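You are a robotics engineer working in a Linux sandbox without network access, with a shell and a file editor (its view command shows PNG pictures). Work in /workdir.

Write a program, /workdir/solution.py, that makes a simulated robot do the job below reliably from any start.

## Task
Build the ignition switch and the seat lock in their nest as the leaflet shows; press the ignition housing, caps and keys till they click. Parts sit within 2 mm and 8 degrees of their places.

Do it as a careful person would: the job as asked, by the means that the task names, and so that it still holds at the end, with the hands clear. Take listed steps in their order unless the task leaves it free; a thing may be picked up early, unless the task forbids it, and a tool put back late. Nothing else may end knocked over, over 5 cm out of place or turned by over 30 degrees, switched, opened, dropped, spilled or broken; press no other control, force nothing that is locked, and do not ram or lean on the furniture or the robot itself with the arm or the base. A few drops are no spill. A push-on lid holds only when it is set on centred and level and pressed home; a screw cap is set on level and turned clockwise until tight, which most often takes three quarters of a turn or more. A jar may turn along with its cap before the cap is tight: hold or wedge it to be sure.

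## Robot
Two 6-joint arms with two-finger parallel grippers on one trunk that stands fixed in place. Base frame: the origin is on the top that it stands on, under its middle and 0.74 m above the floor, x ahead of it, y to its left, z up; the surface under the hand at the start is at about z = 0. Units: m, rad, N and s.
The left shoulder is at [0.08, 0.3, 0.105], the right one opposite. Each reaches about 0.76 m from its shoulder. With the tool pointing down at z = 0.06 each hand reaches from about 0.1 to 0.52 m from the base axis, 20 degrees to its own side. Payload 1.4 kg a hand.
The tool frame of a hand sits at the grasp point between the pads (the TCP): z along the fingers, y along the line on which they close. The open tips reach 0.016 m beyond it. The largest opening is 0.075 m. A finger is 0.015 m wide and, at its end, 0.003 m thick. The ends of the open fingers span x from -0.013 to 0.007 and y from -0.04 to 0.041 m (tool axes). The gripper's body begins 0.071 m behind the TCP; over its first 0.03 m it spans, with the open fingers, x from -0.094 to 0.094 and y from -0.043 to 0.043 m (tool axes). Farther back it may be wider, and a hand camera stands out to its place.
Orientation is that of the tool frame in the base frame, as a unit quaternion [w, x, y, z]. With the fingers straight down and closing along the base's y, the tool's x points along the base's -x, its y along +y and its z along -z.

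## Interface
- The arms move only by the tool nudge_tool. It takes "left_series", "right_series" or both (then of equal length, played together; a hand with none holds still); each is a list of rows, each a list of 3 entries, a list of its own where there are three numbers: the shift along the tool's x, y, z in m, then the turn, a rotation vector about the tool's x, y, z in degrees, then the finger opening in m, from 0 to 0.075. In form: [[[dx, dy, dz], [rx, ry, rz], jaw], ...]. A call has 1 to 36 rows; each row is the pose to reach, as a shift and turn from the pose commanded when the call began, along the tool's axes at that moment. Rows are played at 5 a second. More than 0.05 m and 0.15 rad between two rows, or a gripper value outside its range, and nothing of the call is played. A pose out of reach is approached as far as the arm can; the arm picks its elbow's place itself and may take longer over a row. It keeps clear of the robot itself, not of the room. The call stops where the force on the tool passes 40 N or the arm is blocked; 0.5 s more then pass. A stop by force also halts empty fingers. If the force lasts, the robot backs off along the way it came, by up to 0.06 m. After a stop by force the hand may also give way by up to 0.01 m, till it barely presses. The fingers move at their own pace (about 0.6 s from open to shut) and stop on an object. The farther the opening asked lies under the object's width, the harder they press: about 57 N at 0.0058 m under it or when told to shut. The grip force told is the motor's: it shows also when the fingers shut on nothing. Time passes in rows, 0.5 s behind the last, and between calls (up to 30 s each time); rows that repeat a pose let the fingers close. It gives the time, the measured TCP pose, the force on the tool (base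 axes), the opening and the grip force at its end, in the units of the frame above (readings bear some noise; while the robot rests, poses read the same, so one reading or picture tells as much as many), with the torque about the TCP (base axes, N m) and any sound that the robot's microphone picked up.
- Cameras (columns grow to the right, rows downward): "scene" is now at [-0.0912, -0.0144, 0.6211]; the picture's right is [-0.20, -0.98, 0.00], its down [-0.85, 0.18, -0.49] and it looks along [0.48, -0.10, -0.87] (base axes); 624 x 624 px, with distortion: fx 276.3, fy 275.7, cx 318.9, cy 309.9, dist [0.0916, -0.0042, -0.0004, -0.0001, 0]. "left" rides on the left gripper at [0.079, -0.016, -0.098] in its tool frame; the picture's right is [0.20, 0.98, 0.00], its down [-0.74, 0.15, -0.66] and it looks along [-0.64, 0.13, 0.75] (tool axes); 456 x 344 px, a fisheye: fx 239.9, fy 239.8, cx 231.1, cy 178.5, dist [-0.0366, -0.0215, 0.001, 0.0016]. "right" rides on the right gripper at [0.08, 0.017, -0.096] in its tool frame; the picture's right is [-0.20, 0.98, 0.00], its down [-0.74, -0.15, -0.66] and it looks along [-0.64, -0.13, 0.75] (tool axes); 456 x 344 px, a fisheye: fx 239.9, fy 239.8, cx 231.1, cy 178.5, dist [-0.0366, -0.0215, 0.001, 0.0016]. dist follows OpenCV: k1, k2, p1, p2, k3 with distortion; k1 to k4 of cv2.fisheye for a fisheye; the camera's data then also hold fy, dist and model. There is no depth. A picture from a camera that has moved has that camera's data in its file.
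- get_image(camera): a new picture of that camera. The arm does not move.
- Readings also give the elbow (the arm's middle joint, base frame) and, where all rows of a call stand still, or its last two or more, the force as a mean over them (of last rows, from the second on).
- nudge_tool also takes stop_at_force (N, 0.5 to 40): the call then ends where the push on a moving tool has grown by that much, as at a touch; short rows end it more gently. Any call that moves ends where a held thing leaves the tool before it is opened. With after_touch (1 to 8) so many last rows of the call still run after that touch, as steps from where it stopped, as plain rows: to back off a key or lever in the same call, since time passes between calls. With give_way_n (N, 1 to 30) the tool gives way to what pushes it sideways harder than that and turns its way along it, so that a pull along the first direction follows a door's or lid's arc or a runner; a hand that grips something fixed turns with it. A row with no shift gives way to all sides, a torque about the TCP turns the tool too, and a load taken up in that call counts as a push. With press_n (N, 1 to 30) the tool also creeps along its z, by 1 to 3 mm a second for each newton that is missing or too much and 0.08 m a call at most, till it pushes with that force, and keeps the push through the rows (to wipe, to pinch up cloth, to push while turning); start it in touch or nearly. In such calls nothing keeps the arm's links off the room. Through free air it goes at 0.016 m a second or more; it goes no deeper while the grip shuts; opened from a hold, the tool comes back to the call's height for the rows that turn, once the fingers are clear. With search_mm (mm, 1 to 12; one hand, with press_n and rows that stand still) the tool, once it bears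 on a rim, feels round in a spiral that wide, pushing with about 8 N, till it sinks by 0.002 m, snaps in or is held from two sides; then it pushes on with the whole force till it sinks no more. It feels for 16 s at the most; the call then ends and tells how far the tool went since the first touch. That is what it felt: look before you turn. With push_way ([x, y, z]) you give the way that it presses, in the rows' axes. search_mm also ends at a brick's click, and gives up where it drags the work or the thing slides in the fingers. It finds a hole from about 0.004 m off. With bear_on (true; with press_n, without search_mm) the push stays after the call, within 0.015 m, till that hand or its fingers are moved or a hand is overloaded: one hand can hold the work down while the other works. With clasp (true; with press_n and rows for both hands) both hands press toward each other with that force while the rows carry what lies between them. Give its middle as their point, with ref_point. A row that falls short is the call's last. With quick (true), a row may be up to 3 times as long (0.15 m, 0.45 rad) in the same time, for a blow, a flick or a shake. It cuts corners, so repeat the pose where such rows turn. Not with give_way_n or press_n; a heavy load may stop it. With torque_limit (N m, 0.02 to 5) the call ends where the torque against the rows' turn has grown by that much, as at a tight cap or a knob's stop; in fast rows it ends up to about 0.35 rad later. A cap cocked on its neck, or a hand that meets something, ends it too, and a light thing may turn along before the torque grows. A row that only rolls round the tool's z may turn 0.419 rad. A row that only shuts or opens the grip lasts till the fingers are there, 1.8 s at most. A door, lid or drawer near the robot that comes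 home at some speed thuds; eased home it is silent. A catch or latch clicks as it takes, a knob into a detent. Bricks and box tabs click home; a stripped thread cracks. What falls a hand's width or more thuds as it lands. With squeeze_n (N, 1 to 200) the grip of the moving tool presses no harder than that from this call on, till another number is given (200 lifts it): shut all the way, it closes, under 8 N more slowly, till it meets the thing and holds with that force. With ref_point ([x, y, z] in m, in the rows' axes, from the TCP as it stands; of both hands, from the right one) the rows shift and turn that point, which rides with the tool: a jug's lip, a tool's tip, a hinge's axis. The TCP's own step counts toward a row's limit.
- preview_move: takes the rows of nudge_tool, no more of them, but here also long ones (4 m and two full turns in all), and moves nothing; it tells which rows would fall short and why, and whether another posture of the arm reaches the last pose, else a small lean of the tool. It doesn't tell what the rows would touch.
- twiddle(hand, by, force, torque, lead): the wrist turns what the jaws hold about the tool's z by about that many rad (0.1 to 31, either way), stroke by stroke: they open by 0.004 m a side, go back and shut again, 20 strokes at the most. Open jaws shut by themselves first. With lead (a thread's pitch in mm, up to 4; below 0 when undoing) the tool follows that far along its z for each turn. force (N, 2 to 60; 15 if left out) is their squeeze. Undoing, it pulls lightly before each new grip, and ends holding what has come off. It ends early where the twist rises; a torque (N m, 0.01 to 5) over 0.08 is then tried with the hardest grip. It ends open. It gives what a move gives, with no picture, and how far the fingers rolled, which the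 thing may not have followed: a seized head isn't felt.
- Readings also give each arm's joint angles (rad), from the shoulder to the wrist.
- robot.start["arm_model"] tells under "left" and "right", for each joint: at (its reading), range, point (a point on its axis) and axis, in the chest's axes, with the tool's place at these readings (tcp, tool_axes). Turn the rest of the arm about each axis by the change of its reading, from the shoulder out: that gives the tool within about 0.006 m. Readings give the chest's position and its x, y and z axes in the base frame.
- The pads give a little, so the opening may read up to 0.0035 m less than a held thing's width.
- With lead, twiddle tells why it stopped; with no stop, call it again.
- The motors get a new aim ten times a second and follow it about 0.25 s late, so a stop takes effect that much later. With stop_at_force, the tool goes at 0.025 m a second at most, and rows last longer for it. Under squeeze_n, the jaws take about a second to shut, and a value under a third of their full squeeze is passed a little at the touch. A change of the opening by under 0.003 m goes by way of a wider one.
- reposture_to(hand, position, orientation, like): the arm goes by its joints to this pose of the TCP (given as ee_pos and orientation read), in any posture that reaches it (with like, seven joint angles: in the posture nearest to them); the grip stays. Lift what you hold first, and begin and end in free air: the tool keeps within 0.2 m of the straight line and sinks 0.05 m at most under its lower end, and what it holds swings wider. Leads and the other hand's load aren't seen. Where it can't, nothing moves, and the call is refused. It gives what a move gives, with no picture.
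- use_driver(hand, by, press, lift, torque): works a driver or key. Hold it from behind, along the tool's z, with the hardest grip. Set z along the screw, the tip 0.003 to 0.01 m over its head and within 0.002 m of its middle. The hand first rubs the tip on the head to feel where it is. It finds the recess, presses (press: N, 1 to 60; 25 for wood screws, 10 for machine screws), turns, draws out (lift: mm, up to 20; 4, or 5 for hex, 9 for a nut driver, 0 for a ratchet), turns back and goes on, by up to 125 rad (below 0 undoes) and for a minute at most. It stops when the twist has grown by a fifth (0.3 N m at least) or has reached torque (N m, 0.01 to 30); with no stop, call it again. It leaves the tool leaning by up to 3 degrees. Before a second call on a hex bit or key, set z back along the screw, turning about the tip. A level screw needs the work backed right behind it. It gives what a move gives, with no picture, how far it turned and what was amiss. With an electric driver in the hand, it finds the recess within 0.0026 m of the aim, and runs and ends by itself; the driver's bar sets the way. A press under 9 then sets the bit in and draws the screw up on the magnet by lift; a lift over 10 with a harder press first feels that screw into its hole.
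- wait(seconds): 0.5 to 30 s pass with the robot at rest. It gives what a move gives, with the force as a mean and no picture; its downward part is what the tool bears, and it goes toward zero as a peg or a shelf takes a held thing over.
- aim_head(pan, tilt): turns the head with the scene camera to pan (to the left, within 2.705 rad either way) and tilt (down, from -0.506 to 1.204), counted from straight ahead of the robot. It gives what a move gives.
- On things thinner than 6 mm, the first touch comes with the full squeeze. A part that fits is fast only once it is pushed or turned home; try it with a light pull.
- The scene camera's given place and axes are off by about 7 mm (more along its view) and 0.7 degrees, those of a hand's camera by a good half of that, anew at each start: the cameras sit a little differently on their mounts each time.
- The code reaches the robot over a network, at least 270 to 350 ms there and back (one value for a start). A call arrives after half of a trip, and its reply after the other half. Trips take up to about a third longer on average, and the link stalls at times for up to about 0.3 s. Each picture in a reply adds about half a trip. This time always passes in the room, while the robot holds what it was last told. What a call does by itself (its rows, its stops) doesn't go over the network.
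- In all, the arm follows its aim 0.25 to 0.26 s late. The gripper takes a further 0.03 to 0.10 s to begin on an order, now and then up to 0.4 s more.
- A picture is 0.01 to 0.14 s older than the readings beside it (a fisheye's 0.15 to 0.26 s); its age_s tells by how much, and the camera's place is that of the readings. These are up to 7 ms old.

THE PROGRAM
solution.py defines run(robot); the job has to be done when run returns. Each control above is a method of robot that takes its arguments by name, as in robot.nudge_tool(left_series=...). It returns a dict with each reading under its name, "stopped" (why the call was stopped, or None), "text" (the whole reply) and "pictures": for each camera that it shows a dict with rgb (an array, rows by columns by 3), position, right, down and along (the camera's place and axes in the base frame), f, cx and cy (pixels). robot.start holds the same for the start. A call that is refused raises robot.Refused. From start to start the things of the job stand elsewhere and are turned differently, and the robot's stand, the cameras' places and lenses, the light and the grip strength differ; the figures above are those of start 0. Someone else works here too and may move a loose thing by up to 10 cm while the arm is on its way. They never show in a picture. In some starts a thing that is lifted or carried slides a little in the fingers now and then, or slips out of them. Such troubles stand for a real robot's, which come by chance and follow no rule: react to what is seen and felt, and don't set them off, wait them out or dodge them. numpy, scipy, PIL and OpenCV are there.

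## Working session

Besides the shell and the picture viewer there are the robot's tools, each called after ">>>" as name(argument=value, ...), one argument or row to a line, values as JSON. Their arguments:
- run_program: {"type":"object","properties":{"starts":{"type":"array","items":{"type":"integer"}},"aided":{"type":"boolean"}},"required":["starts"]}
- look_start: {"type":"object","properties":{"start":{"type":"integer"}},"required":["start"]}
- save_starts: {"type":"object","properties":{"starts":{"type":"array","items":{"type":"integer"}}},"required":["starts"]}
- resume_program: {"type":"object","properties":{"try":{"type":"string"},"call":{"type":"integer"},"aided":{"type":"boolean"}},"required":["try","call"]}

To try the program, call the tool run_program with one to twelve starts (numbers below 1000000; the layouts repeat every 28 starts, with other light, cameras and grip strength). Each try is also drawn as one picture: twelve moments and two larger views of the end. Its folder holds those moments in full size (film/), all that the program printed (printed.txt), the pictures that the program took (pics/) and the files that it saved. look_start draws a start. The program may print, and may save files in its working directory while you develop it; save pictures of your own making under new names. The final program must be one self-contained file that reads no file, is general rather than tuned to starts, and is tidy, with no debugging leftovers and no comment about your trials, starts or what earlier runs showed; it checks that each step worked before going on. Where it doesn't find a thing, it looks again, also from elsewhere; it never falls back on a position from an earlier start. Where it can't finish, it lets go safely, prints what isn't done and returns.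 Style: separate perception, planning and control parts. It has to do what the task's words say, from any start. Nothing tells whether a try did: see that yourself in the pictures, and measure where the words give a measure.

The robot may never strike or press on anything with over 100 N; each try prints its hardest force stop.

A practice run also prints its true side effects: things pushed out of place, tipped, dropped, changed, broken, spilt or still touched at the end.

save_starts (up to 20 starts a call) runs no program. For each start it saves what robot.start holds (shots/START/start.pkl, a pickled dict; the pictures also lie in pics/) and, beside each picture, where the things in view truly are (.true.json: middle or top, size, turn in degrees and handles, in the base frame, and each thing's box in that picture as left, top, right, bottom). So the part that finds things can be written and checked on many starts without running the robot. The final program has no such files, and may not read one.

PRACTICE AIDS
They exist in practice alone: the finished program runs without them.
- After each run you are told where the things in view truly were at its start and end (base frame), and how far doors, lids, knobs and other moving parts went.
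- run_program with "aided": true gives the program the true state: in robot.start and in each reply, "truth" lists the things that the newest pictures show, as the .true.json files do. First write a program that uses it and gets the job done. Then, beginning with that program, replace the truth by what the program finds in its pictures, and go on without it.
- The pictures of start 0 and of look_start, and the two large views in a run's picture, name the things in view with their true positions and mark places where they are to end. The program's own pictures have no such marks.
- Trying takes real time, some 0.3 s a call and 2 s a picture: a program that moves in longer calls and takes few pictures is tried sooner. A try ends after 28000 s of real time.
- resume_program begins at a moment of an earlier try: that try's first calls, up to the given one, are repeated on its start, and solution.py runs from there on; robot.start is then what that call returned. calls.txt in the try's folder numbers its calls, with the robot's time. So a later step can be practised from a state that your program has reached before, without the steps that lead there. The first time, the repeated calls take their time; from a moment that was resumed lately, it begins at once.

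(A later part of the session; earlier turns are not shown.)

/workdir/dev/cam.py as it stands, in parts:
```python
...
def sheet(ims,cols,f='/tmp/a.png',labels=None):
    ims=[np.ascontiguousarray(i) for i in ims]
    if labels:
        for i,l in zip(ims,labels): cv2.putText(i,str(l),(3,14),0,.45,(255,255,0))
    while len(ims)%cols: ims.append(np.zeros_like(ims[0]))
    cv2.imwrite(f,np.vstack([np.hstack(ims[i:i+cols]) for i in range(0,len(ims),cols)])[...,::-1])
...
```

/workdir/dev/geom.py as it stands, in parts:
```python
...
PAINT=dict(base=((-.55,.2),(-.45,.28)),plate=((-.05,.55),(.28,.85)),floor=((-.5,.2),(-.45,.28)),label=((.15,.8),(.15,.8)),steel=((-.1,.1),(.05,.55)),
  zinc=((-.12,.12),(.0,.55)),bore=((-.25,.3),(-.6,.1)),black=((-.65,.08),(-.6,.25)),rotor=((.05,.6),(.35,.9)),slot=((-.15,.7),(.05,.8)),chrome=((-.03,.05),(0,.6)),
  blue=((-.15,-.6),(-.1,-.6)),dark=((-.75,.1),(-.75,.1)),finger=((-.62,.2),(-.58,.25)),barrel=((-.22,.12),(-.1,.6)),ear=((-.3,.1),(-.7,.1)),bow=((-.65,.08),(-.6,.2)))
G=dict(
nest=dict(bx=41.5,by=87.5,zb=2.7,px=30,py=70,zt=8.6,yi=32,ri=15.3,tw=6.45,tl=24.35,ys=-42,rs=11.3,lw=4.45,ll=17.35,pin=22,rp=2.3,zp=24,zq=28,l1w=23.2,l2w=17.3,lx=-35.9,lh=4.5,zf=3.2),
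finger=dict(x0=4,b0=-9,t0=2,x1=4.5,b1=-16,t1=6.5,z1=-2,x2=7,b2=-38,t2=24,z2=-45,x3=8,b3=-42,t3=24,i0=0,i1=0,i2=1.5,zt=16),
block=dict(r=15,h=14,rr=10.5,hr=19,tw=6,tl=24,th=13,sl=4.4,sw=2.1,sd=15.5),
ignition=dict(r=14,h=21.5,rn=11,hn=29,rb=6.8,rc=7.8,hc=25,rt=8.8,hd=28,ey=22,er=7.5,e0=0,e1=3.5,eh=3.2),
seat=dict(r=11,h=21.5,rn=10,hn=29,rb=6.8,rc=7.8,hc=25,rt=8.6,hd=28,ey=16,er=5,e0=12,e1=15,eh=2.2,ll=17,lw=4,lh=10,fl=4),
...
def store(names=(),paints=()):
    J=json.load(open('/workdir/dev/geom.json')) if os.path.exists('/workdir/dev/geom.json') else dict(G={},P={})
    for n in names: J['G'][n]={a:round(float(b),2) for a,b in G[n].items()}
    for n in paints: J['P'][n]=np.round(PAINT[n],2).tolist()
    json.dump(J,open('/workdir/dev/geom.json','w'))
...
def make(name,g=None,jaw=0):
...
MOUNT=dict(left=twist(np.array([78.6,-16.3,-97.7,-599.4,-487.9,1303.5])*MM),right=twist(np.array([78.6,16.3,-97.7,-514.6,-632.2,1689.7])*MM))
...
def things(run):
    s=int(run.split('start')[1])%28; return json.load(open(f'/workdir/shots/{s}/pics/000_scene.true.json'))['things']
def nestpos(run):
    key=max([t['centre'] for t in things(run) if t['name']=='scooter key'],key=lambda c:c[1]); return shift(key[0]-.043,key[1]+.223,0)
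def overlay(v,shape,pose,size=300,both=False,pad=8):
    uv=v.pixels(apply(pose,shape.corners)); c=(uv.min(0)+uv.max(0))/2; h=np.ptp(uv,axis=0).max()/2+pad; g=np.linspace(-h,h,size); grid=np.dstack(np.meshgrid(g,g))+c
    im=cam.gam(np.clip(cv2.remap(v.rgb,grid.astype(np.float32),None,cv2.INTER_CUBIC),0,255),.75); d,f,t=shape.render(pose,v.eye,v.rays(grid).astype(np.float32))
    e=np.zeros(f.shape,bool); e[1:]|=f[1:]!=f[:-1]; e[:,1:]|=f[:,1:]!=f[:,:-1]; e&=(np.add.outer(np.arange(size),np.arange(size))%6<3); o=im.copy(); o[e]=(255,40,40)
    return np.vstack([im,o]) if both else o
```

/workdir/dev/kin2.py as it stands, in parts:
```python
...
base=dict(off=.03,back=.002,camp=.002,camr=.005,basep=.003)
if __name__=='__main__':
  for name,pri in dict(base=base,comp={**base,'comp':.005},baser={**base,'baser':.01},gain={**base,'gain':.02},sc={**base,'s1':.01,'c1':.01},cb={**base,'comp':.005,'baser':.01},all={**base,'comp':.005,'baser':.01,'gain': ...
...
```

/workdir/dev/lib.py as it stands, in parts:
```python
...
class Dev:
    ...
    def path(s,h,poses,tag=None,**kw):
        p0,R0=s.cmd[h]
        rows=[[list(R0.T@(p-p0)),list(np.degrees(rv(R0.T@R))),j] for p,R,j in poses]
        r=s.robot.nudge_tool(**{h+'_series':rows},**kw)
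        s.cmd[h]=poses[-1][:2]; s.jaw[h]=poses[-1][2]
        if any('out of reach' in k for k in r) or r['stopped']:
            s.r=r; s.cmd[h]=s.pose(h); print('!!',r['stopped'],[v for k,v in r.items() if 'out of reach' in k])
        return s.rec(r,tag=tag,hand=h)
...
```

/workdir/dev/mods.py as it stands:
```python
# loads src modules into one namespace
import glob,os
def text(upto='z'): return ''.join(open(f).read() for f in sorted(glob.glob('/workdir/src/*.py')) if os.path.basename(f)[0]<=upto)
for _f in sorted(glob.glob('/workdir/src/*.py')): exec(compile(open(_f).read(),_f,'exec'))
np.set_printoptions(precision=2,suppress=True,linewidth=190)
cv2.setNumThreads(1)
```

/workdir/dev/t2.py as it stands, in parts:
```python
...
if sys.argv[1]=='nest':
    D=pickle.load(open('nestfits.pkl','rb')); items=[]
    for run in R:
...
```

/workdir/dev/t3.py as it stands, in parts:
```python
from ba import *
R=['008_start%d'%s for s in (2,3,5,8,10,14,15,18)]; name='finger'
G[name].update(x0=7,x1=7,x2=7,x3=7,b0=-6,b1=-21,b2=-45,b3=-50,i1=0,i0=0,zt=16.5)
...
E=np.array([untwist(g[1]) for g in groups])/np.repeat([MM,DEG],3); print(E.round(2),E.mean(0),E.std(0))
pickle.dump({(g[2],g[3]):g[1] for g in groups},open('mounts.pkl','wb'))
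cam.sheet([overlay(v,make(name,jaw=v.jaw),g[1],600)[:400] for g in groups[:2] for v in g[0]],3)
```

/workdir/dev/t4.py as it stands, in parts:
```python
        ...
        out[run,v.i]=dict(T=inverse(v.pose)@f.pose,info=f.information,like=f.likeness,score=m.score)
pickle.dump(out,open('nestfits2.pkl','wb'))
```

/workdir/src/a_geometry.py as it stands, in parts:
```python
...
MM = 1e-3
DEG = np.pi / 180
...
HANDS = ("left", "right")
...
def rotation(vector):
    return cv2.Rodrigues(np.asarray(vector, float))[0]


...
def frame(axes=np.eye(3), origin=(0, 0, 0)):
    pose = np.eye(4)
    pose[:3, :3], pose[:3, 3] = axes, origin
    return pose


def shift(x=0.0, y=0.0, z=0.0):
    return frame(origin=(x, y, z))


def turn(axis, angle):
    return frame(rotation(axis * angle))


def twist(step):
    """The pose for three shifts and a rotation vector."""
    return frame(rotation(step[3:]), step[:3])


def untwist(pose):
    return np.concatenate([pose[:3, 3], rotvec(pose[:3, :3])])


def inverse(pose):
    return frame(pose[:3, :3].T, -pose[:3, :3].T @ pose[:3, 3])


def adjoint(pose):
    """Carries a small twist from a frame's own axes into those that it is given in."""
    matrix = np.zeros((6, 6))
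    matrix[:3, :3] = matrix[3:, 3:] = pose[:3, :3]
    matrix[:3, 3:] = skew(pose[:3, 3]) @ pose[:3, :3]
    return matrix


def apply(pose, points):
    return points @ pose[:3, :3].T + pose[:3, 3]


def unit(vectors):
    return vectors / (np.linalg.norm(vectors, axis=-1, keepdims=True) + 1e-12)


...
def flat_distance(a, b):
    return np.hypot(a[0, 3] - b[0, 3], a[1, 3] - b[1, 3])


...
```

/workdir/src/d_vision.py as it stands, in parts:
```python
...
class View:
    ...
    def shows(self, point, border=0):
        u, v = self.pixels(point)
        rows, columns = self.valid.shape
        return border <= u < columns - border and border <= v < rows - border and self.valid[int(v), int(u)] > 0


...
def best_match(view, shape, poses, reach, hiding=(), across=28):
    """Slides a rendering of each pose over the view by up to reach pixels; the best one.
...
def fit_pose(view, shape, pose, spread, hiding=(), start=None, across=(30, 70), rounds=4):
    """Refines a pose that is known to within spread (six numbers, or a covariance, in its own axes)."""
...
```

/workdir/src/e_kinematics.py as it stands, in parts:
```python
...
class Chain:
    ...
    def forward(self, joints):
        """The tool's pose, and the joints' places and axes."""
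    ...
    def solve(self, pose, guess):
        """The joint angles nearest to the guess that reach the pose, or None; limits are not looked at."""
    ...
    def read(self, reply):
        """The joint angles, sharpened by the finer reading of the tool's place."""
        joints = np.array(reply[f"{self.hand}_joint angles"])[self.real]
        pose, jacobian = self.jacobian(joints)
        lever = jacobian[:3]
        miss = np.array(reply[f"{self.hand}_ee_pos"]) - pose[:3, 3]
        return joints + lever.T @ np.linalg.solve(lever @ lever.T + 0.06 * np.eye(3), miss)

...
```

```bash
cd /workdir/src; cat >> e_kinematics.py <<'E'


# Joint readings, and the side (-1 to 1) on which each joint's play was last taken up.
Stance = namedtuple("Stance", "hand joints sides")
Sighting = namedtuple("Sighting", "stance load landmark seen weight")


class Calibration:
    """Learns from the hand cameras where the tools truly are in the world.

    The unknowns are the robot's pose in the world, each arm's errors, and the poses of
    the things sighted on the table.  All sightings are adjusted together.
    """

    # name: (expected values, their spreads)
    ARM_ERRORS = {
        "foot": (np.zeros(6), np.repeat([1.0 * MM, 0.003], 3)),
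        "offset": (np.zeros(6), np.array([0.012, 0.012, 0.012, 0.04, 0.04, 0.04])),
        "sag": (np.zeros(6), np.array([1, 1, 1, 4, 4, 1]) * 1e-3),
        "play": (np.array([-2.5, 0, 0, -0.5, -0.6, -0.6]) * 1e-3, np.array([1, 0.3, 0.3, 1, 1, 1]) * 1e-3),
        "gain": (np.zeros(6), np.full(6, 1e-5)),
        "mount": (np.zeros(6), np.repeat([4 * MM, 0.004], 3)),
    }
    STAND_SPREAD = np.array([20 * MM, 20 * MM, 3 * MM, 0.004, 0.004, 0.02])
    JITTER = np.repeat([0.2 * MM, 0.001], 3)     # what the model leaves unexplained in a tool's pose
    MID_JOINTS = np.array([0.8, 0.5, 1.3, 1.2, 1.57, 0])

    def __init__(self, chains, mounts, stand):
        self.chains, self.mounts, self.stand = chains, mounts, stand
        blocks = [(np.zeros(6), self.STAND_SPREAD)] + list(self.ARM_ERRORS.values()) * 2
        self.expected, self.spread = (np.concatenate(column) for column in zip(*blocks))
        self.values = self.expected.copy()
        self.covariance = np.diag(self.spread ** 2)
        size = 6 * len(self.ARM_ERRORS)
        self.slots = {hand: slice(6 + i * size, 6 + (i + 1) * size) for i, hand in enumerate(HANDS)}
        self.landmarks = []
        self.sightings = []

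    def errors(self, hand):
        return dict(zip(self.ARM_ERRORS, self.values[self.slots[hand]].reshape(-1, 6)))

    def footing(self, hand):
        """The pose of the base frame in the world, as it holds for this arm."""
        foot = frame(origin=self.chains[hand].points[0])
        return twist(self.values[:6]) @ self.stand @ foot @ twist(self.errors(hand)["foot"]) @ inverse(foot)

    def joint_errors(self, stance, load=None):
        errors = self.errors(stance.hand)
        load = self.chains[stance.hand].load(stance.joints) if load is None else load
        return (errors["offset"] + errors["sag"] * load + errors["play"] * stance.sides
                + errors["gain"] * (stance.joints - self.MID_JOINTS))

    def tool(self, stance):
        return self.footing(stance.hand) @ self.chains[stance.hand].pose(stance.joints + self.joint_errors(stance))

    def mount(self, hand):
        return twist(self.errors(hand)["mount"]) @ self.mounts[hand]

    def joints_for(self, pose, stance):
        """The readings, near the stance's, at which the tool truly has this pose; or None."""
        true = self.chains[stance.hand].solve(inverse(self.footing(stance.hand)) @ pose,
                                              stance.joints + self.joint_errors(stance))
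        if true is None:
            return None
        rough = true - self.joint_errors(stance)
        return true - self.joint_errors(stance._replace(joints=rough))

    def add_landmark(self, pose, spread):
        """A thing that stands still on the table; its number."""
        self.landmarks.append((pose, slice(len(self.values), len(self.values) + 6)))
        self.values, self.expected = np.append(self.values, np.zeros(6)), np.append(self.expected, np.zeros(6))
        self.spread = np.append(self.spread, spread)
        self.covariance = np.pad(self.covariance, (0, 6))
        self.covariance[-6:, -6:] = np.diag(np.square(spread))
        return len(self.landmarks) - 1

    def landmark(self, number):
        pose, slot = self.landmarks[number]
        return twist_about(pose, self.values[slot])

    def _predict(self, stance, load, landmark):
        """A thing's pose as the camera should see it (the fingers' for no landmark), with its slopes."""
        hand, slopes = stance.hand, np.zeros((6, len(self.values)))
        if landmark is None:
            slopes[:, self.slots[hand]][:, -6:] = -np.eye(6)
            return inverse(self.mount(hand)), slopes, np.zeros((6, 6))
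        chain, footing, thing = self.chains[hand], self.footing(hand), self.landmark(landmark)
        tool, places, directions = chain.forward(stance.joints + self.joint_errors(stance, load))
        back = inverse(thing) @ footing
        screws = adjoint(back) @ np.vstack([np.cross(places, directions).T, directions.T])
        by_tool = adjoint(back @ tool)
        slopes[:, :6] = -adjoint(inverse(thing))
        slopes[:, self.slots[hand]] = -np.hstack([
            adjoint(back @ frame(origin=chain.points[0])), screws, screws * load, screws * stance.sides,
            screws * (stance.joints - self.MID_JOINTS), by_tool])
        slopes[:, self.landmarks[landmark][1]] = adjoint(frame(thing[:3, :3].T))
        return inverse(back @ tool @ self.mount(hand)), slopes, by_tool * self.JITTER ** 2 @ by_tool.T

    def doubt(self, stance, landmark):
        """The covariance of a thing's pose, in its own axes, as seen from this stance."""
        _, slopes, jitter = self._predict(stance, self.chains[stance.hand].load(stance.joints), landmark)
        return slopes @ self.covariance @ slopes.T + jitter

    def add_sighting(self, stance, landmark, seen, covariance):
        """Takes in a thing's pose in the camera's frame, with the covariance in the thing's own axes."""
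        load = self.chains[stance.hand].load(stance.joints)
        weight = np.linalg.inv(covariance + self._predict(stance, load, landmark)[2])
        self.sightings.append(Sighting(stance, load, landmark, seen, weight))
        for _ in range(6):
            if self._adjust() < 1:
                break

    def _adjust(self):
        matrix = np.diag(self.spread ** -2)
        vector = (self.expected - self.values) / self.spread ** 2
        for sighting in self.sightings:
            predicted, slopes, _ = self._predict(sighting.stance, sighting.load, sighting.landmark)
            miss = untwist(inverse(predicted) @ sighting.seen)
            pull = slopes.T @ sighting.weight
            if sighting is not self.sightings[-1]:
                pull /= 1 + max(0, miss @ sighting.weight @ miss - 12) / 12
            matrix += pull @ slopes
            vector += pull @ miss
        self.covariance = np.linalg.inv(matrix)
        step = self.covariance @ vector
        self.values += step
        return step @ vector
E
python - <<'E'
s=open('a_geometry.py').read()
s=s.replace('''def untwist(pose):''','''def twist_about(pose, step):
    """The pose shifted, and turned about its own origin, along the outer frame's axes."""
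    return frame(rotation(step[3:]) @ pose[:3, :3], pose[:3, 3] + step[:3])


def untwist(pose):''')
open('a_geometry.py','w').write(s)
E
cd ../dev; cat > t5.py <<'E'
from geom import *
import sys
if G['finger']['zt']>17:
    g=G['finger']; dz=g['zt']-16; g.update(zt=16,z1=g['z1']-dz,z2=g['z2']-dz,x2=7.4,x3=7.4); store(['finger'])
    M=pickle.load(open('mounts.pkl','rb')); pickle.dump({k:T@shift(z=dz*MM)@turn(Y,-.1*DEG) for k,T in M.items()},open('mounts.pkl','wb'))
M=pickle.load(open('mounts.pkl','rb')); NF=pickle.load(open('nestfits2.pkl','rb')); OLD={(o['run'],o['i']):o for o in pickle.load(open('nestfits.pkl','rb'))}
R=['008_start%d'%s for s in (2,3,5,8,10,14,15,18)]
if not os.path.exists('/tmp/st.pkl'): pickle.dump({run:[(v.i,v.hand,v.tag,v.q,v.side) for v in load(run,('nest','hyst'))] for run in R},open('/tmp/st.pkl','wb'))
ST=pickle.load(open('/tmp/st.pkl','rb')); U=np.repeat([MM,DEG],3)
def build(run,fingers=True,old=False,floor=1):
    C=Calibration(CH,MOUNT,inverse(nestpos(run))); n=C.add_landmark(np.eye(4),[1e-6]*6); adj=C._adjust; C._adjust=lambda:0; tags=[]
    for i,h,tag,q,side in ST[run]:
        f=NF[run,i]
        if np.trace(np.linalg.inv(f['info'])[:3,:3])>(.3*MM)**2 or f['like']<.7: continue
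        C.add_sighting(Stance(h,q,side),n,OLD[run,i]['T'] if old else f['T'],np.linalg.inv(f['info'])*4*floor+np.diag(np.square([.05*MM]*3+[.03*DEG]*3))); tags.append(tag)
    if fingers:
        for h in HANDS: C.add_sighting(Stance(h,q,side),None,inverse(MOUNT[h])@M[run,h],np.diag(np.square([.3*MM]*3+[.2*DEG]*3)))
    S=C.sightings
    class L(list):
        def __getitem__(s,i): return None
    pass
    for s in S: C.sightings=[s]
    keep=S; C.sightings=[s._replace(weight=s.weight*1e-3) for s in S]
    for i in range(3): adj()
    C.sightings=S
    for i in range(5): adj()
    return C,tags
def report(name,show=False,**kw):
    E=[];V=[];ev=0;CHI=[];DM=[]
    for run in R:
        C,tags=build(run,**kw); V.append(C.values[:-6]); ev+=-.5*(((C.values-C.expected)/C.spread)**2).sum()+.5*np.linalg.slogdet(C.covariance)[1]-np.log(C.spread).sum()
        DM+=[untwist(inverse(C.mount(h))@MOUNT[h]@inverse(MOUNT[h])@inverse(M[run,h])@MOUNT[h]) if 0 else untwist(twist(C.errors(h)['mount'])@M[run,h])/U for h in HANDS]
        for s,t in zip(C.sightings,tags):
            p,J,_=C._predict(s.stance,s.load,0); e=untwist(inverse(p)@s.seen); c=e@s.weight@e; ev+=-.5*min(c,12+12*np.log(max(c,12)/12))+.5*np.linalg.slogdet(s.weight)[1]-40; CHI.append(c)
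            e=np.linalg.solve(np.eye(6)-J@C.covariance@J.T@s.weight,e)
            if t=='nest': E.append(e/U)
    print('%-14s ev %.0f chi %.1f loo'%(name,ev,np.median(CHI)),(1.48*np.median(np.abs(E),0)).round(2),np.percentile(np.abs(E),95,axis=0).round(2))
    if show:
        V=np.array(V)*1000; np.set_printoptions(precision=1); print('stand',V[:,:6].mean(0),V[:,:6].std(0)); A=V[:,6:].reshape(len(R),2,-1,6)
        for k,n in enumerate(Calibration.ARM_ERRORS): print(n,'L',A[:,0,k].mean(0),'R',A[:,1,k].mean(0),'std',A[:,:,k].std(0).mean(0))
        np.set_printoptions(precision=2); print('mount-finger',np.mean(DM,0),np.std(DM,0))
if __name__=='__main__':
    Calibration.STAND_SPREAD[2]=.01; A=Calibration.ARM_ERRORS; A0=dict(A)
    report('base',True); report('old',old=True); report('nofingers',True,fingers=False)
    for k,v in dict(foot=np.repeat([4*MM,.01],3),gain=np.full(6,.01),sag=np.full(6,.01)).items():
        A[k]=(A0[k][0],v); report(k,True); A.update(A0)
E
export OMP_NUM_THREADS=1; time python t5.py
```

```text
base           ev -836 chi 3.1 loo [0.44 0.38 0.3  0.2  0.23 0.08] [1.   0.97 0.63 0.49 0.55 0.18]
stand [ -6.6  -7.2  -1.2  -0.4 -10.9  -9.2] [ 6.9  4.1  2.5  2.3  2.1 12.6]
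foot L [ 0.3  1.1 -0.2  3.1 -3.4  0.8] R [-0.3 -1.2  0.2 -2.3 -2.8  0.7] std [0.2 1.1 0.2 1.1 1.9 0.6]
offset L [-12.3   6.4  -1.7  10.6  -6.4   2.8] R [ 10.8   2.6  -0.1 -16.5   1.8   3.9] std [ 9.1  6.7  4.8 35.4 26.9 41.8]
sag L [0.  0.5 0.6 9.4 8.3 0. ] R [0.  0.6 0.3 7.1 7.4 0. ] std [0.  0.4 0.4 3.5 3.1 0. ]
play L [-2.4 -0.2 -0.1 -0.4 -0.9 -0.9] R [-2.2 -0.2  0.1 -0.3 -1.1 -0.5] std [0.3 0.1 0.2 0.3 0.3 0.3]
gain L [ 0. -0. -0. -0. -0. -0.] R [ 0.  0.  0. -0. -0.  0.] std [0. 0. 0. 0. 0. 0.]
mount L [-1.2  1.1 -0.1 -0.9 -1.7  2.7] R [ 0.2  0.4  1.   0.6 -2.9  0.6] std [3.5 1.9 3.7 2.6 2.7 1.8]
mount-finger [-0.53 -0.07 -0.24  0.07 -0.   -0.05] [0.2  0.19 0.12 0.21 0.08 0.09]
old            ev -798 chi 2.8 loo [0.36 0.37 0.36 0.13 0.21 0.07] [0.97 0.81 0.86 0.35 0.54 0.18]
nofingers      ev -685 chi 3.0 loo [0.41 0.36 0.31 0.2  0.22 0.08] [0.98 0.94 0.6  0.52 0.58 0.17]
stand [ -5.9  -7.   -5.4  -0.2 -11.2  -8.5] [ 7.   3.9  3.   2.2  1.9 12.8]
foot L [ 0.3  0.8 -0.2  2.2 -3.3  0.7] R [-0.3 -0.8  0.1 -1.5 -2.9  0.7] std [0.2 1.  0.3 1.1 1.8 0.6]
offset L [-11.9   1.    1.1  13.   -7.   -0.4] R [ 10.7  -2.9   4.  -13.9   1.    5. ] std [ 9.2  6.7  4.9 35.7 26.8 41.1]
sag L [0.  0.7 0.4 5.3 1.8 0. ] R [ 0.   0.8  0.   2.4  0.9 -0. ] std [0.  0.3 0.3 3.  1.4 0. ]
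play L [-2.6 -0.2 -0.1 -0.5 -0.8 -0.8] R [-2.3 -0.2  0.  -0.2 -0.9 -0.5] std [0.3 0.1 0.2 0.3 0.3 0.3]
gain L [-0.  0. -0. -0. -0. -0.] R [ 0.  0. -0. -0.  0.  0.] std [0. 0. 0. 0. 0. 0.]
mount L [-1.7  0.8 -3.2 -1.7 -1.9 -0. ] R [-0.3  0.4 -2.3  1.8 -3.4  0. ] std [3.5 1.9 3.6 2.7 2.6 0.4]
mount-finger [-1.01 -0.17 -3.43  0.08 -0.02 -0.14] [0.22 0.41 1.14 0.28 0.11 0.19]
foot           ev -782 chi 3.1 loo [0.41 0.42 0.28 0.22 0.22 0.08] [0.9  0.89 0.59 0.5  0.57 0.17]
stand [-6.9 -6.1 -2.1 -0.2 -3.1 -4.6] [6.9 3.  1.8 0.9 0.5 9.1]
foot L [  1.9   2.   -0.9   8.3 -10.3   2.8] R [-2.1 -2.2  0.5 -7.3 -8.6  3.2] std [1.5 1.9 0.9 3.7 4.  2.8]
offset L [-4.1  4.3 -2.  10.1 -9.   4.1] R [  4.6   2.8  -0.6 -19.2   1.    4.8] std [ 4.   5.2  4.9 35.4 27.4 42.4]
sag L [0.  0.3 0.6 9.5 6.8 0. ] R [ 0.   0.3  0.3  7.3  5.6 -0. ] std [0.  0.4 0.4 3.5 2.6 0. ]
play L [-2.4 -0.2 -0.1 -0.4 -0.9 -0.9] R [-2.2 -0.2  0.1 -0.3 -1.1 -0.5] std [0.3 0.1 0.2 0.3 0.3 0.3]
gain L [-0. -0.  0. -0. -0. -0.] R [ 0.  0.  0. -0. -0.  0.] std [0. 0. 0. 0. 0. 0.]
mount L [-1.2  1.2 -0.1 -0.9 -1.2  2.4] R [ 0.2  0.3  1.1  0.6 -2.4  0.8] std [3.5 1.9 3.7 2.5 2.6 1.8]
mount-finger [-0.51 -0.06 -0.21  0.07  0.03 -0.05] [0.2  0.12 0.11 0.21 0.08 0.08]
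gain           ev -826 chi 3.1 loo [0.37 0.4  0.34 0.21 0.23 0.09] [1.   0.92 0.6  0.5  0.53 0.22]
stand [ -5.4  -6.6  -3.5   0.4 -11.3  -8.2] [ 7.1  3.9  2.3  2.5  2.  12.6]
foot L [ 0.3  0.3 -0.1  2.2 -3.4  0.7] R [-0.3 -0.3  0.  -1.8 -2.8  0.6] std [0.2 0.8 0.2 1.  1.7 0.6]
offset L [-10.8   2.5  -1.8  16.9  -6.5   3.7] R [ 9.9 -0.8  1.7 -8.4  2.1  5.2] std [ 9.2  5.6  4.3 34.3 26.7 41.6]
sag L [0.  0.5 0.4 6.3 3.2 0. ] R [0.  0.2 0.1 3.9 3.8 0. ] std [0.  0.3 0.4 2.9 1.7 0. ]
play L [-2.4 -0.2 -0.1 -0.4 -0.7 -0.6] R [-2.2 -0.2  0.  -0.3 -1.  -0.6] std [0.3 0.1 0.2 0.3 0.3 0.2]
gain L [  3.4   0.   -2.7  -8.  -10.3  -2.2] R [ 8.8  5.5 -2.3 -9.5 -4.7 -1.2] std [3.2 3.4 4.2 5.  3.7 1.1]
mount L [-1.3  1.2  0.  -0.8 -1.8  2.5] R [ 0.3  0.3  1.2  0.8 -3.1  0.8] std [3.4 1.9 3.7 2.8 2.6 1.8]
mount-finger [-0.48 -0.07 -0.08  0.08 -0.01 -0.05] [0.14 0.16 0.07 0.22 0.09 0.08]
sag            ev -824 chi 2.9 loo [0.43 0.36 0.3  0.2  0.2  0.08] [1.   0.84 0.64 0.47 0.58 0.17]
stand [ -6.   -7.2  -1.1  -0.4 -11.6  -9.2] [ 7.1  4.2  2.5  2.2  1.9 13.3]
foot L [ 0.3  0.8 -0.2  2.  -3.5  0.7] R [-0.3 -0.9  0.2 -1.2 -3.   0.7] std [0.2 1.  0.3 1.2 1.6 0.6]
offset L [-11.6   1.9  -2.3   9.7  -6.2   3.4] R [ 11.5  -0.8   1.3 -16.9   1.8   4.6] std [ 9.6  7.2  5.2 35.3 26.8 41.7]
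sag L [ 0.   0.9  1.2 10.9 16.3  1.7] R [ 0.   0.8  0.4  8.7 15.2 -0.7] std [0.  0.4 1.5 4.1 5.3 2.1]
play L [-2.5 -0.2 -0.1 -0.4 -0.7 -0.8] R [-2.2 -0.2  0.  -0.2 -1.  -0.5] std [0.3 0.1 0.2 0.3 0.3 0.3]
gain L [-0. -0. -0.  0. -0. -0.] R [ 0.  0. -0. -0.  0.  0.] std [0. 0. 0. 0. 0. 0.]
mount L [-1.1  1.1  0.1 -0.9 -1.2  2.7] R [ 0.3  0.3  1.2  0.6 -2.3  0.7] std [3.5 1.9 3.7 2.7 2.7 1.8]
mount-finger [-0.4  -0.08 -0.07  0.07  0.03 -0.05] [0.19 0.17 0.1  0.21 0.08 0.08]
real	0m26.825s
user	0m25.686s
sys	0m0.556s
```

```bash
cd /workdir/dev; cat > t6.py <<'E'
from ba import *
import t5,sys
Calibration.STAND_SPREAD[2]=.01
KIND={'contact block':'block','ignition housing':'ignition','seat lock housing':'seat','greased barrel':'barrel','black face cap':'black','silver face cap':'silver','scooter key':'key'}
FIX=dict(block=('r','hr','tl','sd'),ignition=('hn','ey','e0'),seat=('hn','r','fl','lh0'),barrel=('h','rh','tl','tw','z0'),black=('r','h','hi','ri'),silver=('r','h','hi','ri'),key=('h','bw','lw','lt'),holder=('sy',),stand=('sy',))
def axis_of(t):
    k=KIND[t['name']]; T=shift(*t['centre'][:2],t['foot_top_z'][0])@turn(Z,(t['yaw']+90)*DEG)
    return T@shift(x={'block':4.5*MM,'seat':-3*MM}.get(k,0))
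def gather(kind):
    items=[]
    for run in t5.R:
        C,_=t5.build(run); N=nestpos(run)@shift(.006,.006,0); N=inverse(N)
        tags=tuple(n for n in KIND if KIND[n]==kind) or dict(holder=('scooter key',),stand=('stand',))[kind]
        for v in load(run,tags):
            st=Stance(v.hand,v.q,v.side); tool=C.tool(st); v.pose=tool@C.mount(v.hand); v.fingers=[Body(make('finger',jaw=v.jaw),tool)]; v.stance=st
            if kind in('holder','stand'):
                k=max([t['centre'] for t in things(run) if t['name']=='scooter key'],key=lambda c:c[1]); c=[N@shift(k[0],k[1]+(-.021 if kind=='holder' else .53),0)]
            else: c=[N@axis_of(t) for t in v.truth if t['name'] in tags]
            c=[T for T in c if v.shows(T[:3,3],10) and np.linalg.norm(T[:3,3]-v.eye)<.26]
            if not c: continue
            T=min(c,key=lambda T:flat_distance(T,tool)); sh=make(kind)
            m=best_match(v,sh,[T],25 if kind=='stand' else 14,v.fingers)
            hide=v.fingers+([Body(make('key'),m.pose@shift(0,a*.021,.006)) for a in(-1,1)] if kind=='holder' else [])
            items.append(dict(v=v,pose=m.pose,p0=m.pose,true=T,score=m.score,spread=[.004,.004,.003,.01,.01,1e-4 if kind in('black','silver') else .03],hide=hide,min=.35))
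    return items
if __name__=='__main__':
  for kind in sys.argv[1:]:
    items=gather(kind); print(kind,len(items),np.sort([it['score'] for it in items]).round(2))
    for i in range(7): n=step(kind,items,[k for k in G[kind] if k not in FIX[kind]] if i else [],across=110 if kind in('holder','stand') else 80,d=.5,paints=kind not in('holder','stand','key'),damp=.7)
    print({k:PAINT[k] for k in n}); store([kind],n)
    E=np.array([untwist(inverse(it['true'])@it['pose']) for it in items])/t5.U; print('err',np.median(E,0),E.std(0))
    cam.sheet([overlay(it['v'],make(kind),it['pose'],220,True) for it in items[::len(items)//8][:8]],8,f'/tmp/{kind}.png')
E
export OMP_NUM_THREADS=1; python t6.py block ignition black key holder > /tmp/n.txt 2>&1 & sleep 2; python t6.py  seat barrel silver stand > /tmp/f.txt 2>&1; wait; cat /tmp/n.txt /tmp/f.txt | awk '/ like /{n[$1]++; if(n[$1]!=2&&n[$1]!=7)next}1'; python -c "
import cv2,numpy as np
cv2.imwrite('/tmp/a.png',np.vstack([cv2.imread('/tmp/%s.png'%k) for k in ('block','ignition','seat','barrel')]));cv2.imwrite('/tmp/b.png',np.vstack([cv2.imread('/tmp/%s.png'%k) for k in ('silver','key','holder','stand')]))"
```

```text
block 24 [0.83 0.86 0.87 0.88 0.88 0.88 0.88 0.89 0.89 0.89 0.89 0.9  0.9  0.9  0.9  0.9  0.9  0.9  0.91 0.91 0.91 0.92 0.93 0.93]
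block like 0.883 h=13.91 rr=10.36 tw=5.99 th=13.51 sl=4.32 sw=2.16
block like 0.891 h=13.67 rr=10.29 tw=5.96 th=13.87 sl=4.29 sw=2.15
{'black': [[-0.36, -0.01], [-0.44, 0.1]], 'rotor': [[0.0, 0.43], [0.57, 0.64]], 'slot': [[-0.02, 0.46], [0.04, 0.48]]}
err [-0.5031  0.2846 -5.2731  0.2888 -0.1769  0.5162] [1.785  1.7051 0.7372 1.3273 0.9093 0.5207]
ignition 18 [0.47 0.49 0.56 0.58 0.59 0.6  0.6  0.61 0.61 0.61 0.61 0.61 0.62 0.63 0.64 0.64 0.67 0.76]
ignition like 0.742 r=14.03 h=21.26 rn=10.93 rb=6.85 rc=7.77 hc=25.52 rt=9.15 hd=28.13 er=7.51 e1=3.72 eh=3.17
ignition like 0.765 r=14.09 h=21.20 rn=11.01 rb=6.99 rc=7.79 hc=26.69 rt=10.24 hd=28.61 er=7.54 e1=4.64 eh=3.16
{'bore': [[-0.33, -0.01], [-0.65, -0.09]], 'ear': [[-0.45, -0.06], [-0.57, -0.11]], 'zinc': [[-0.08, 0.05], [0.12, 0.25]]}
err [-0.7617  1.356  -2.4363 -0.3138 -0.2006 -0.1488] [1.7235 1.0636 1.2754 0.5319 0.9231 0.4462]
black 24 [0.69 0.7  0.72 0.73 0.73 0.73 0.73 0.74 0.74 0.74 0.74 0.75 0.75 0.75 0.75 0.75 0.75 0.76 0.76 0.77 0.77 0.78 0.79 0.8 ]
black like 0.690 rh=5.40 rt=5.73
black like 0.691 rh=5.52 rt=5.66
{'black': [[-0.41, -0.05], [-0.43, 0.1]], 'dark': [[-0.81, -0.2], [-0.62, -0.15]]}
err [ 0.1975 -0.8195 -6.711   0.1034  0.3448  0.    ] [1.4941 1.0758 1.8524 0.7497 0.539  0.0003]
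key 48 [0.28 0.35 0.39 0.39 0.4  0.4  0.4  0.43 0.43 0.44 0.45 0.46 0.46 0.46 0.47 0.48 0.49 0.5  0.51 0.51 0.51 0.51 0.52 0.52 0.53 0.53 0.54 0.54 0.54 0.54 0.54 0.54 0.55
 0.56 0.56 0.57 0.57 0.57 0.57 0.57 0.58 0.58 0.58 0.58 0.58 0.59 0.6  0.6 ]
key like 0.675 bt=3.00 z0=29.01 z1=34.74 z2=45.24 w0=7.14 w3=7.34
key like 0.720 bt=2.95 z0=28.65 z1=34.00 z2=46.04 w0=7.57 w3=8.34
{}
err [  0.5744   0.6693 -11.1003  -0.0857   0.127    0.7198] [1.2573 2.5365 3.8419 0.9258 0.355  0.6143]
holder 48 [0.26 0.26 0.27 0.35 0.36 0.36 0.37 0.38 0.38 0.39 0.39 0.39 0.39 0.4  0.4  0.4  0.41 0.41 0.41 0.42 0.43 0.44 0.44 0.44 0.44 0.44 0.44 0.44 0.45 0.45 0.45 0.45 0.45
 0.45 0.45 0.45 0.45 0.46 0.46 0.46 0.46 0.47 0.47 0.48 0.48 0.49 0.49 0.5 ]
holder like 0.344 bx=12.91 by=48.33 zb=2.81 px=12.13 py=36.10 zt=25.13 sl=4.29 sw=1.46
holder like 0.412 bx=13.15 by=48.84 zb=2.63 px=12.67 py=36.22 zt=26.22 sl=4.50 sw=1.53
{}
err [-9.4927  0.0104 10.3783  0.1417  0.2002  0.0632] [2.1935 3.0531 6.6724 0.9954 0.453  0.2478]
seat 24 [0.44 0.45 0.46 0.47 0.47 0.48 0.49 0.5  0.5  0.5  0.5  0.52 0.52 0.53 0.54 0.54 0.54 0.57 0.57 0.57 0.59 0.61 0.62 0.67]
seat like 0.630 h=22.16 rn=9.89 rb=6.75 rc=7.51 hc=25.81 rt=8.69 hd=28.33 ey=15.78 er=5.03 e0=11.86 e1=14.64 eh=2.55 ll=17.01 lw=4.08 lh=10.75
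seat like 0.717 h=23.57 rn=9.30 rb=7.15 rc=6.85 hc=27.46 rt=8.94 hd=28.78 ey=15.21 er=5.30 e0=11.65 e1=13.62 eh=2.57 ll=16.91 lw=3.98 lh=13.43
{'bore': [[-0.34, 0.06], [-0.51, 0.01]], 'ear': [[-0.12, 0.18], [-0.7, 0.1]], 'zinc': [[-0.08, 0.03], [0.11, 0.24]]}
err [-0.928   0.1243 -3.3417 -0.121   0.1128 -0.1202] [1.6989 1.8595 1.3457 0.4626 0.4877 0.7764]
barrel 45 [0.5  0.6  0.61 0.62 0.62 0.64 0.64 0.64 0.64 0.64 0.65 0.66 0.67 0.67 0.67 0.68 0.68 0.68 0.69 0.69 0.69 0.7  0.7  0.7  0.71 0.71 0.71 0.71 0.72 0.72 0.73 0.73 0.73
 0.73 0.73 0.74 0.74 0.74 0.75 0.76 0.76 0.76 0.78 0.78 0.78]
barrel like 0.835 r=6.59 z1=28.70 rb=7.84 z2=30.73 sl=4.18 sw=1.20
barrel like 0.878 r=6.79 z1=28.99 rb=8.09 z2=32.70 sl=4.22 sw=1.18
{'barrel': [[-0.26, -0.04], [-0.08, 0.42]], 'blue': [[-0.27, -0.73], [0.06, -0.41]], 'dark': [[-0.65, 0.05], [-0.65, 0.03]]}
err [ -0.5876   0.4688 -14.5065  -0.0131  -0.0358   0.5194] [3.1655 3.5106 1.3972 0.5105 0.7095 0.9466]
silver 24 [0.45 0.56 0.56 0.6  0.6  0.69 0.71 0.71 0.72 0.72 0.78 0.78 0.8  0.81 0.82 0.83 0.83 0.84 0.84 0.84 0.86 0.88 0.88 0.9 ]
silver like 0.574 rh=5.07 rt=5.94
silver like 0.571 rh=4.95 rt=5.35
{'chrome': [[-0.05, 0.01], [0.03, 0.32]], 'dark': [[-0.61, -0.16], [-0.61, -0.15]]}
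err [-1.0107  0.1274 -1.9875  0.1857  0.0137  0.    ] [2.4794 2.0171 4.6277 0.4156 0.2967 0.0002]
stand 24 [0.05 0.05 0.06 0.07 0.07 0.08 0.08 0.08 0.09 0.09 0.09 0.09 0.09 0.09 0.1  0.1  0.11 0.11 0.12 0.14 0.15 0.16 0.18 0.25]
stand like 0.036 bx=13.00 by=48.00 zb=2.70 px=12.00 py=36.00 zt=15.00 r=7.00
stand like 0.037 bx=13.00 by=48.00 zb=2.70 px=12.00 py=36.00 zt=15.00 r=7.00
{}
err [ 16.3291 -11.0965   6.1467  -0.0107   0.0073  -0.2295] [16.065  13.3802  8.1584  0.1101  0.1055  0.8257]
```

View /tmp/a.png

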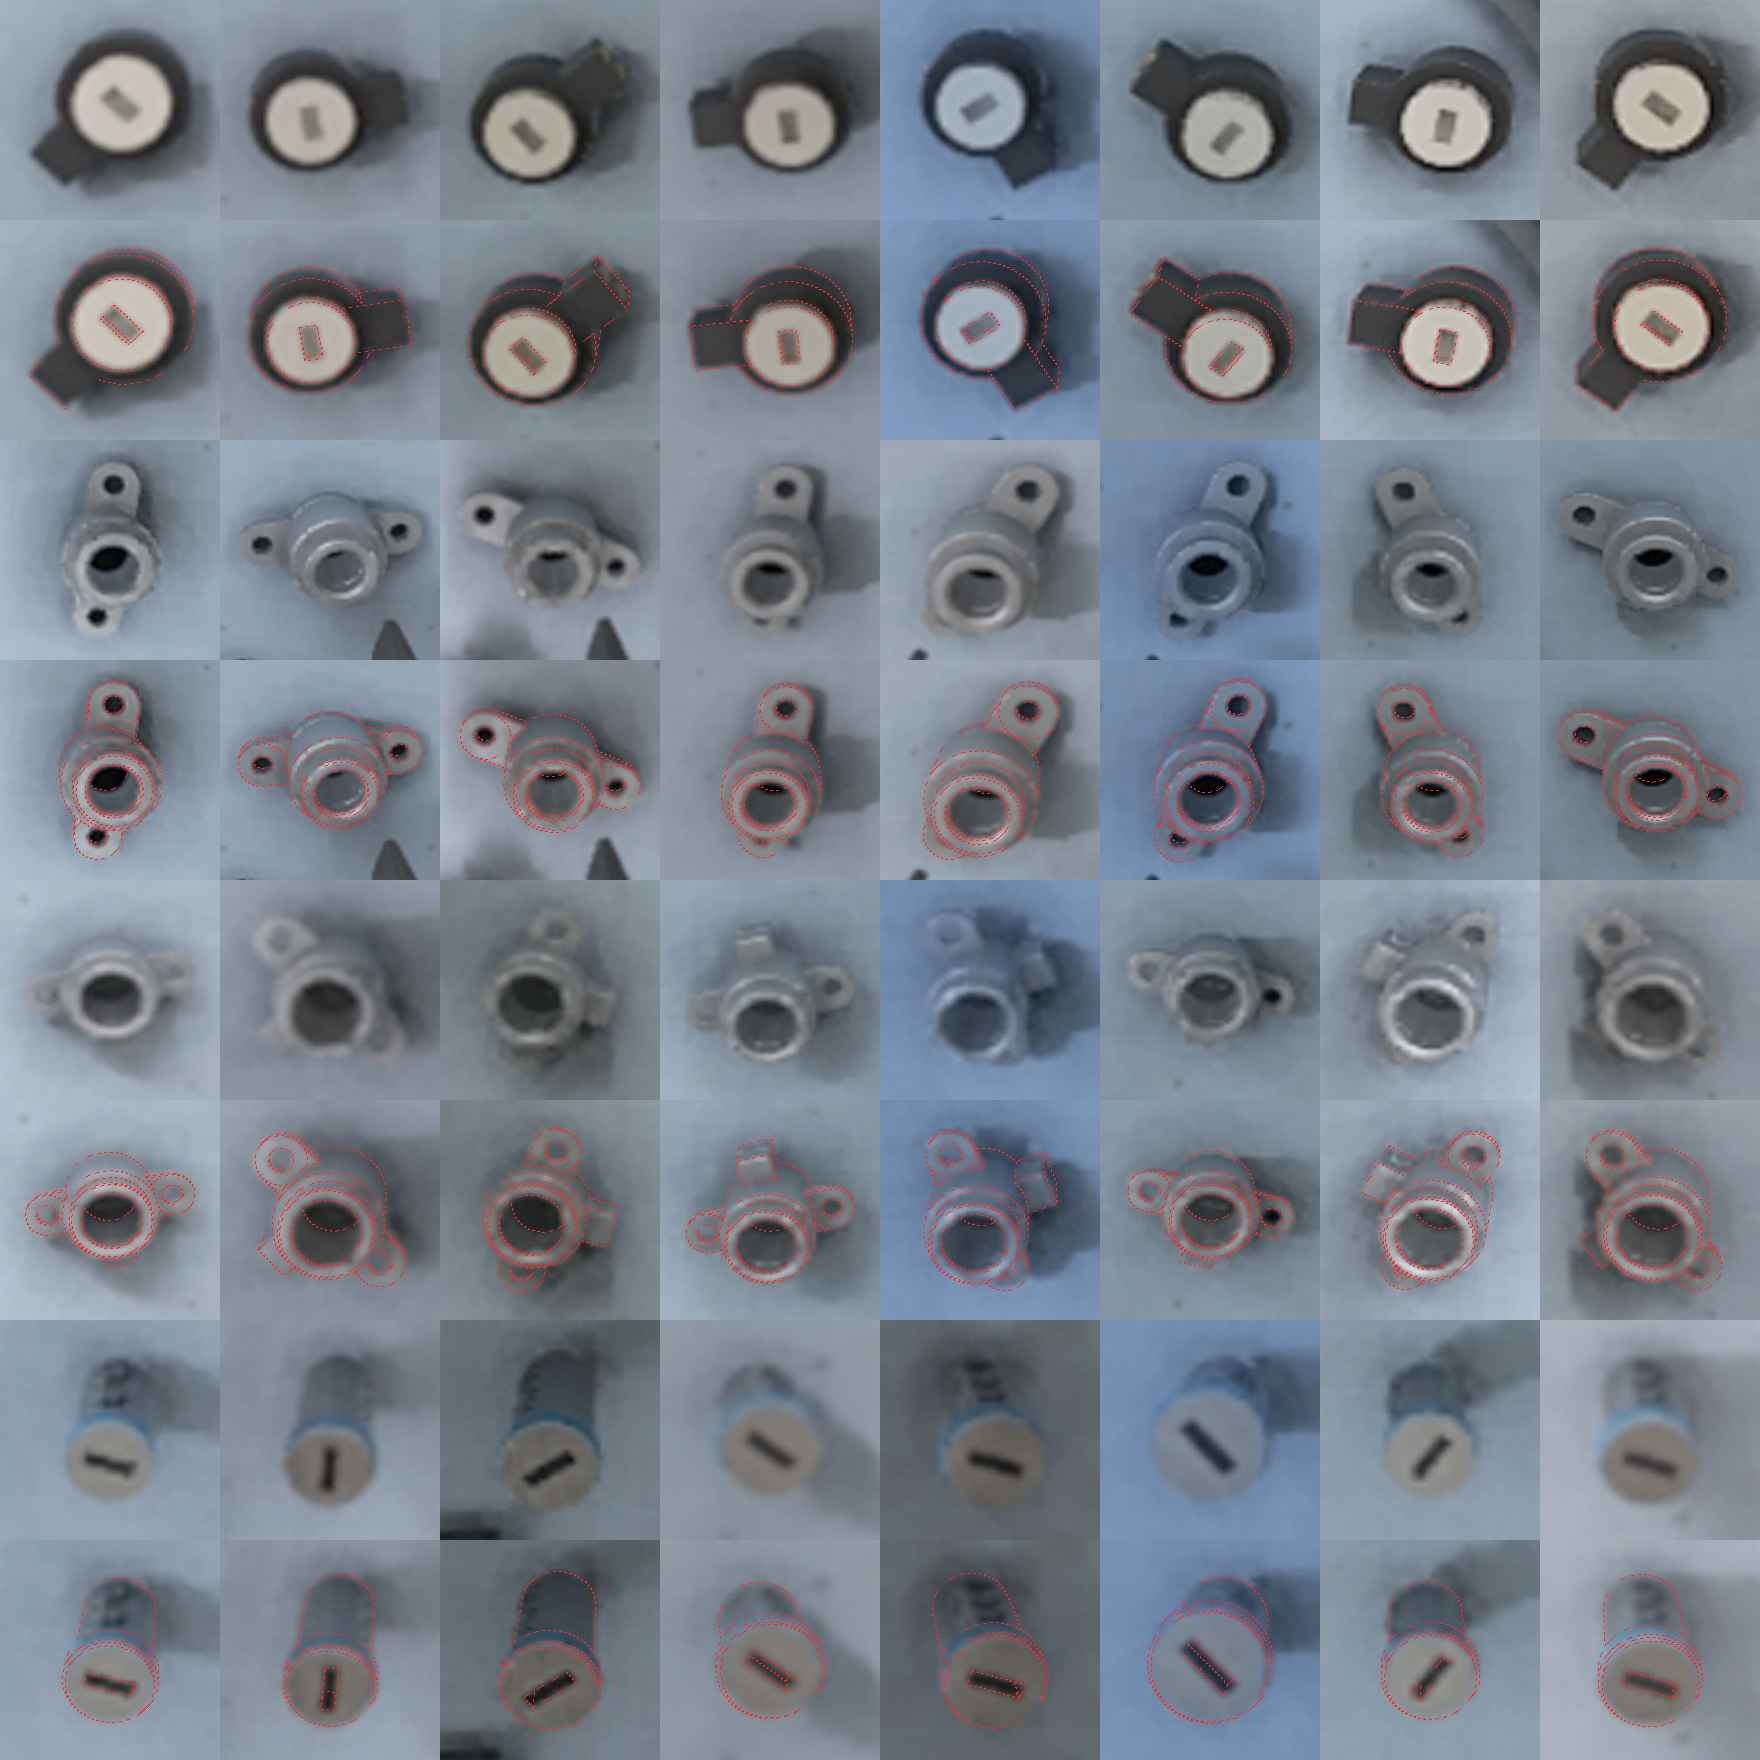

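```bash
cd /workdir/dev; cat > t7.py <<'E'
from t6 import *
NF0={k:dict(v) for k,v in t5.NF.items()}
for s in (.99,1,1.01,1.02,1.03):
    for k in NF0: T=NF0[k]['T'].copy(); T[:3,3]*=s; t5.NF[k]['T']=T
    t5.report('scale %.2f'%s,show=s==1.02)
t5.NF.update(NF0)
for kind,top in (('block',.019),('black',.016),('barrel',.034),('ignition',.02)):
    items=gather(kind); sh=make(kind); out=[]
    for it in items: it['pose']=fit_pose(it['v'],sh,it['p0'],it['spread'],it['hide']).pose
    grp={}
    for it in items: grp.setdefault((it['v'].run,it['v'].hand,*np.round(it['true'][:2,3]*20)),[]).append(it)
    for k,g in grp.items():
        if len(g)<3: continue
        A=0;b=0
        for it in g: d=unit(apply(it['pose'],Z*top)-it['v'].eye); Pm=np.eye(3)-np.outer(d,d); A=A+Pm; b=b+Pm@it['v'].eye
        x=np.linalg.solve(A,b); sd=np.linalg.inv(A)[2,2]**.5
        if sd<4: out.append([*(x-apply(g[0]['true'],Z*top))/MM,sd,np.mean([it['pose'][2,3] for it in g])/MM,*g[0]['true'][:2,3]*100])
    print(kind); print(np.array(out).round(1))
E
export OMP_NUM_THREADS=1; python t7.py
```

```text
scale 0.99     ev -920 chi 3.5 loo [0.51 0.47 0.39 0.21 0.21 0.08] [1.35 1.75 0.98 0.47 0.56 0.17]
scale 1.00     ev -836 chi 3.1 loo [0.44 0.38 0.3  0.2  0.23 0.08] [1.   0.97 0.63 0.49 0.55 0.18]
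scale 1.01     ev -897 chi 3.6 loo [0.43 0.44 0.33 0.21 0.23 0.07] [1.12 0.96 0.76 0.51 0.55 0.18]
scale 1.02     ev -1094 chi 3.9 loo [0.46 0.53 0.43 0.24 0.23 0.08] [2.42 2.67 1.44 0.67 0.62 0.19]
stand [-7.7 -7.8  3.7 -1.9 -9.7 -9.1] [ 7.2  4.1  2.6  2.9  1.7 11.7]
foot L [ 0.3  1.7 -0.3  3.4 -2.9  0.8] R [-0.3 -1.7  0.3 -2.6 -2.6  0.7] std [0.2 1.4 0.3 1.4 2.2 0.5]
offset L [-12.7   3.5   4.3   3.3  -3.8   2.6] R [ 11.    1.3   7.5 -27.7   2.2   5. ] std [ 8.7  6.4  6.3 34.9 27.3 41.6]
sag L [0.  0.7 0.8 8.4 7.  0. ] R [ 0.   0.5  0.4  9.   6.3 -0. ] std [0.  0.5 0.4 4.5 2.8 0. ]
play L [-2.6 -0.3  0.  -0.5 -1.  -0.8] R [-2.3 -0.2  0.1 -0.3 -1.2 -0.5] std [0.3 0.2 0.2 0.3 0.4 0.3]
gain L [ 0. -0.  0. -0. -0. -0.] R [ 0.  0.  0. -0. -0.  0.] std [0. 0. 0. 0. 0. 0.]
mount L [-0.4  0.9 -0.3 -0.7 -0.5  3.2] R [ 1.   0.6  0.9  0.2 -1.1 -0.3] std [3.5 1.9 3.7 2.5 2.7 1.9]
mount-finger [ 0.27 -0.04 -0.39  0.06  0.08 -0.06] [0.35 0.44 0.22 0.2  0.09 0.1 ]
scale 1.03     ev -1354 chi 4.3 loo [0.71 0.8  0.61 0.28 0.26 0.09] [ 6.44 12.2   5.09  1.84  1.01  0.22]
block
[[-2.8  0.9 -4.6  1.7 -6.1 -1.  33.2]
 [-2.3  1.6 -4.3  2.7 -5.7 -5.1 20.5]
 [-4.8  2.8 -0.2  3.9 -5.2  6.9 15.4]
 [-2.5 -0.7 -1.1  2.2 -4.1 -9.7  9.8]]
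black
[[ -1.9   0.   -4.9   2.4  -6.9   3.2 -10.9]
 [ -3.    0.1  -2.9   3.3  -6.6  10.3   2.4]
 [ -3.1   0.4   3.1   3.9  -1.5 -15.6  14. ]
 [ -2.3   2.4  -2.9   3.4  -5.9  12.3  13.2]
 [ -0.9   1.6  -5.    2.   -5.2  11.7   3.6]
 [ -1.8  -0.3  -5.4   3.7  -7.1  -8.4   5.2]
 [ -1.7   1.9  -6.6   2.5  -7.   10.7  16.3]]
barrel
[[ -2.7   1.   -3.9   2.6 -15.4   4.   13.1]
 [ -2.4   0.8  -4.4   2.  -15.6   1.9  24.4]
 [ -0.6   1.4  -3.2   2.1 -14.9   5.8  11.9]
 [  1.    2.6  -3.4   2.5 -13.5  13.6  31.1]
 [ -2.3  -0.6  -2.4   3.  -13.2 -11.7  -3.8]
 [ -2.1  -1.2  -3.3   1.9 -13.2 -17.   13.2]
 [ -5.    2.2  -2.5   2.3 -13.8   1.3  23.9]
 [ -3.4   2.8  -1.5   1.5 -13.   10.1  36.9]
 [ -3.2  -0.1  -3.5   2.1 -15.3  -8.8  16.5]
 [ -1.4   0.6  -4.    2.6 -15.4  -9.2  19. ]
 [ -0.7   0.2  -3.4   1.2 -12.8  12.9  29.1]
 [ -1.6   0.5  -3.6   2.3 -14.9  -8.5  -0.2]]
ignition
[[ -1.8  -0.8  -3.4   2.6  -2.3  -8.1  13.1]
 [ -2.    0.7  -3.4   2.7  -4.4  10.9   1.6]
 [ -2.9  -1.   -1.3   2.3  -2.5 -14.4   5.4]
 [ -3.8   2.4  -4.    3.1  -2.2  -0.7  26.8]
 [ -2.5   1.3  -1.4   2.8  -3.5   0.6  20.5]]
```

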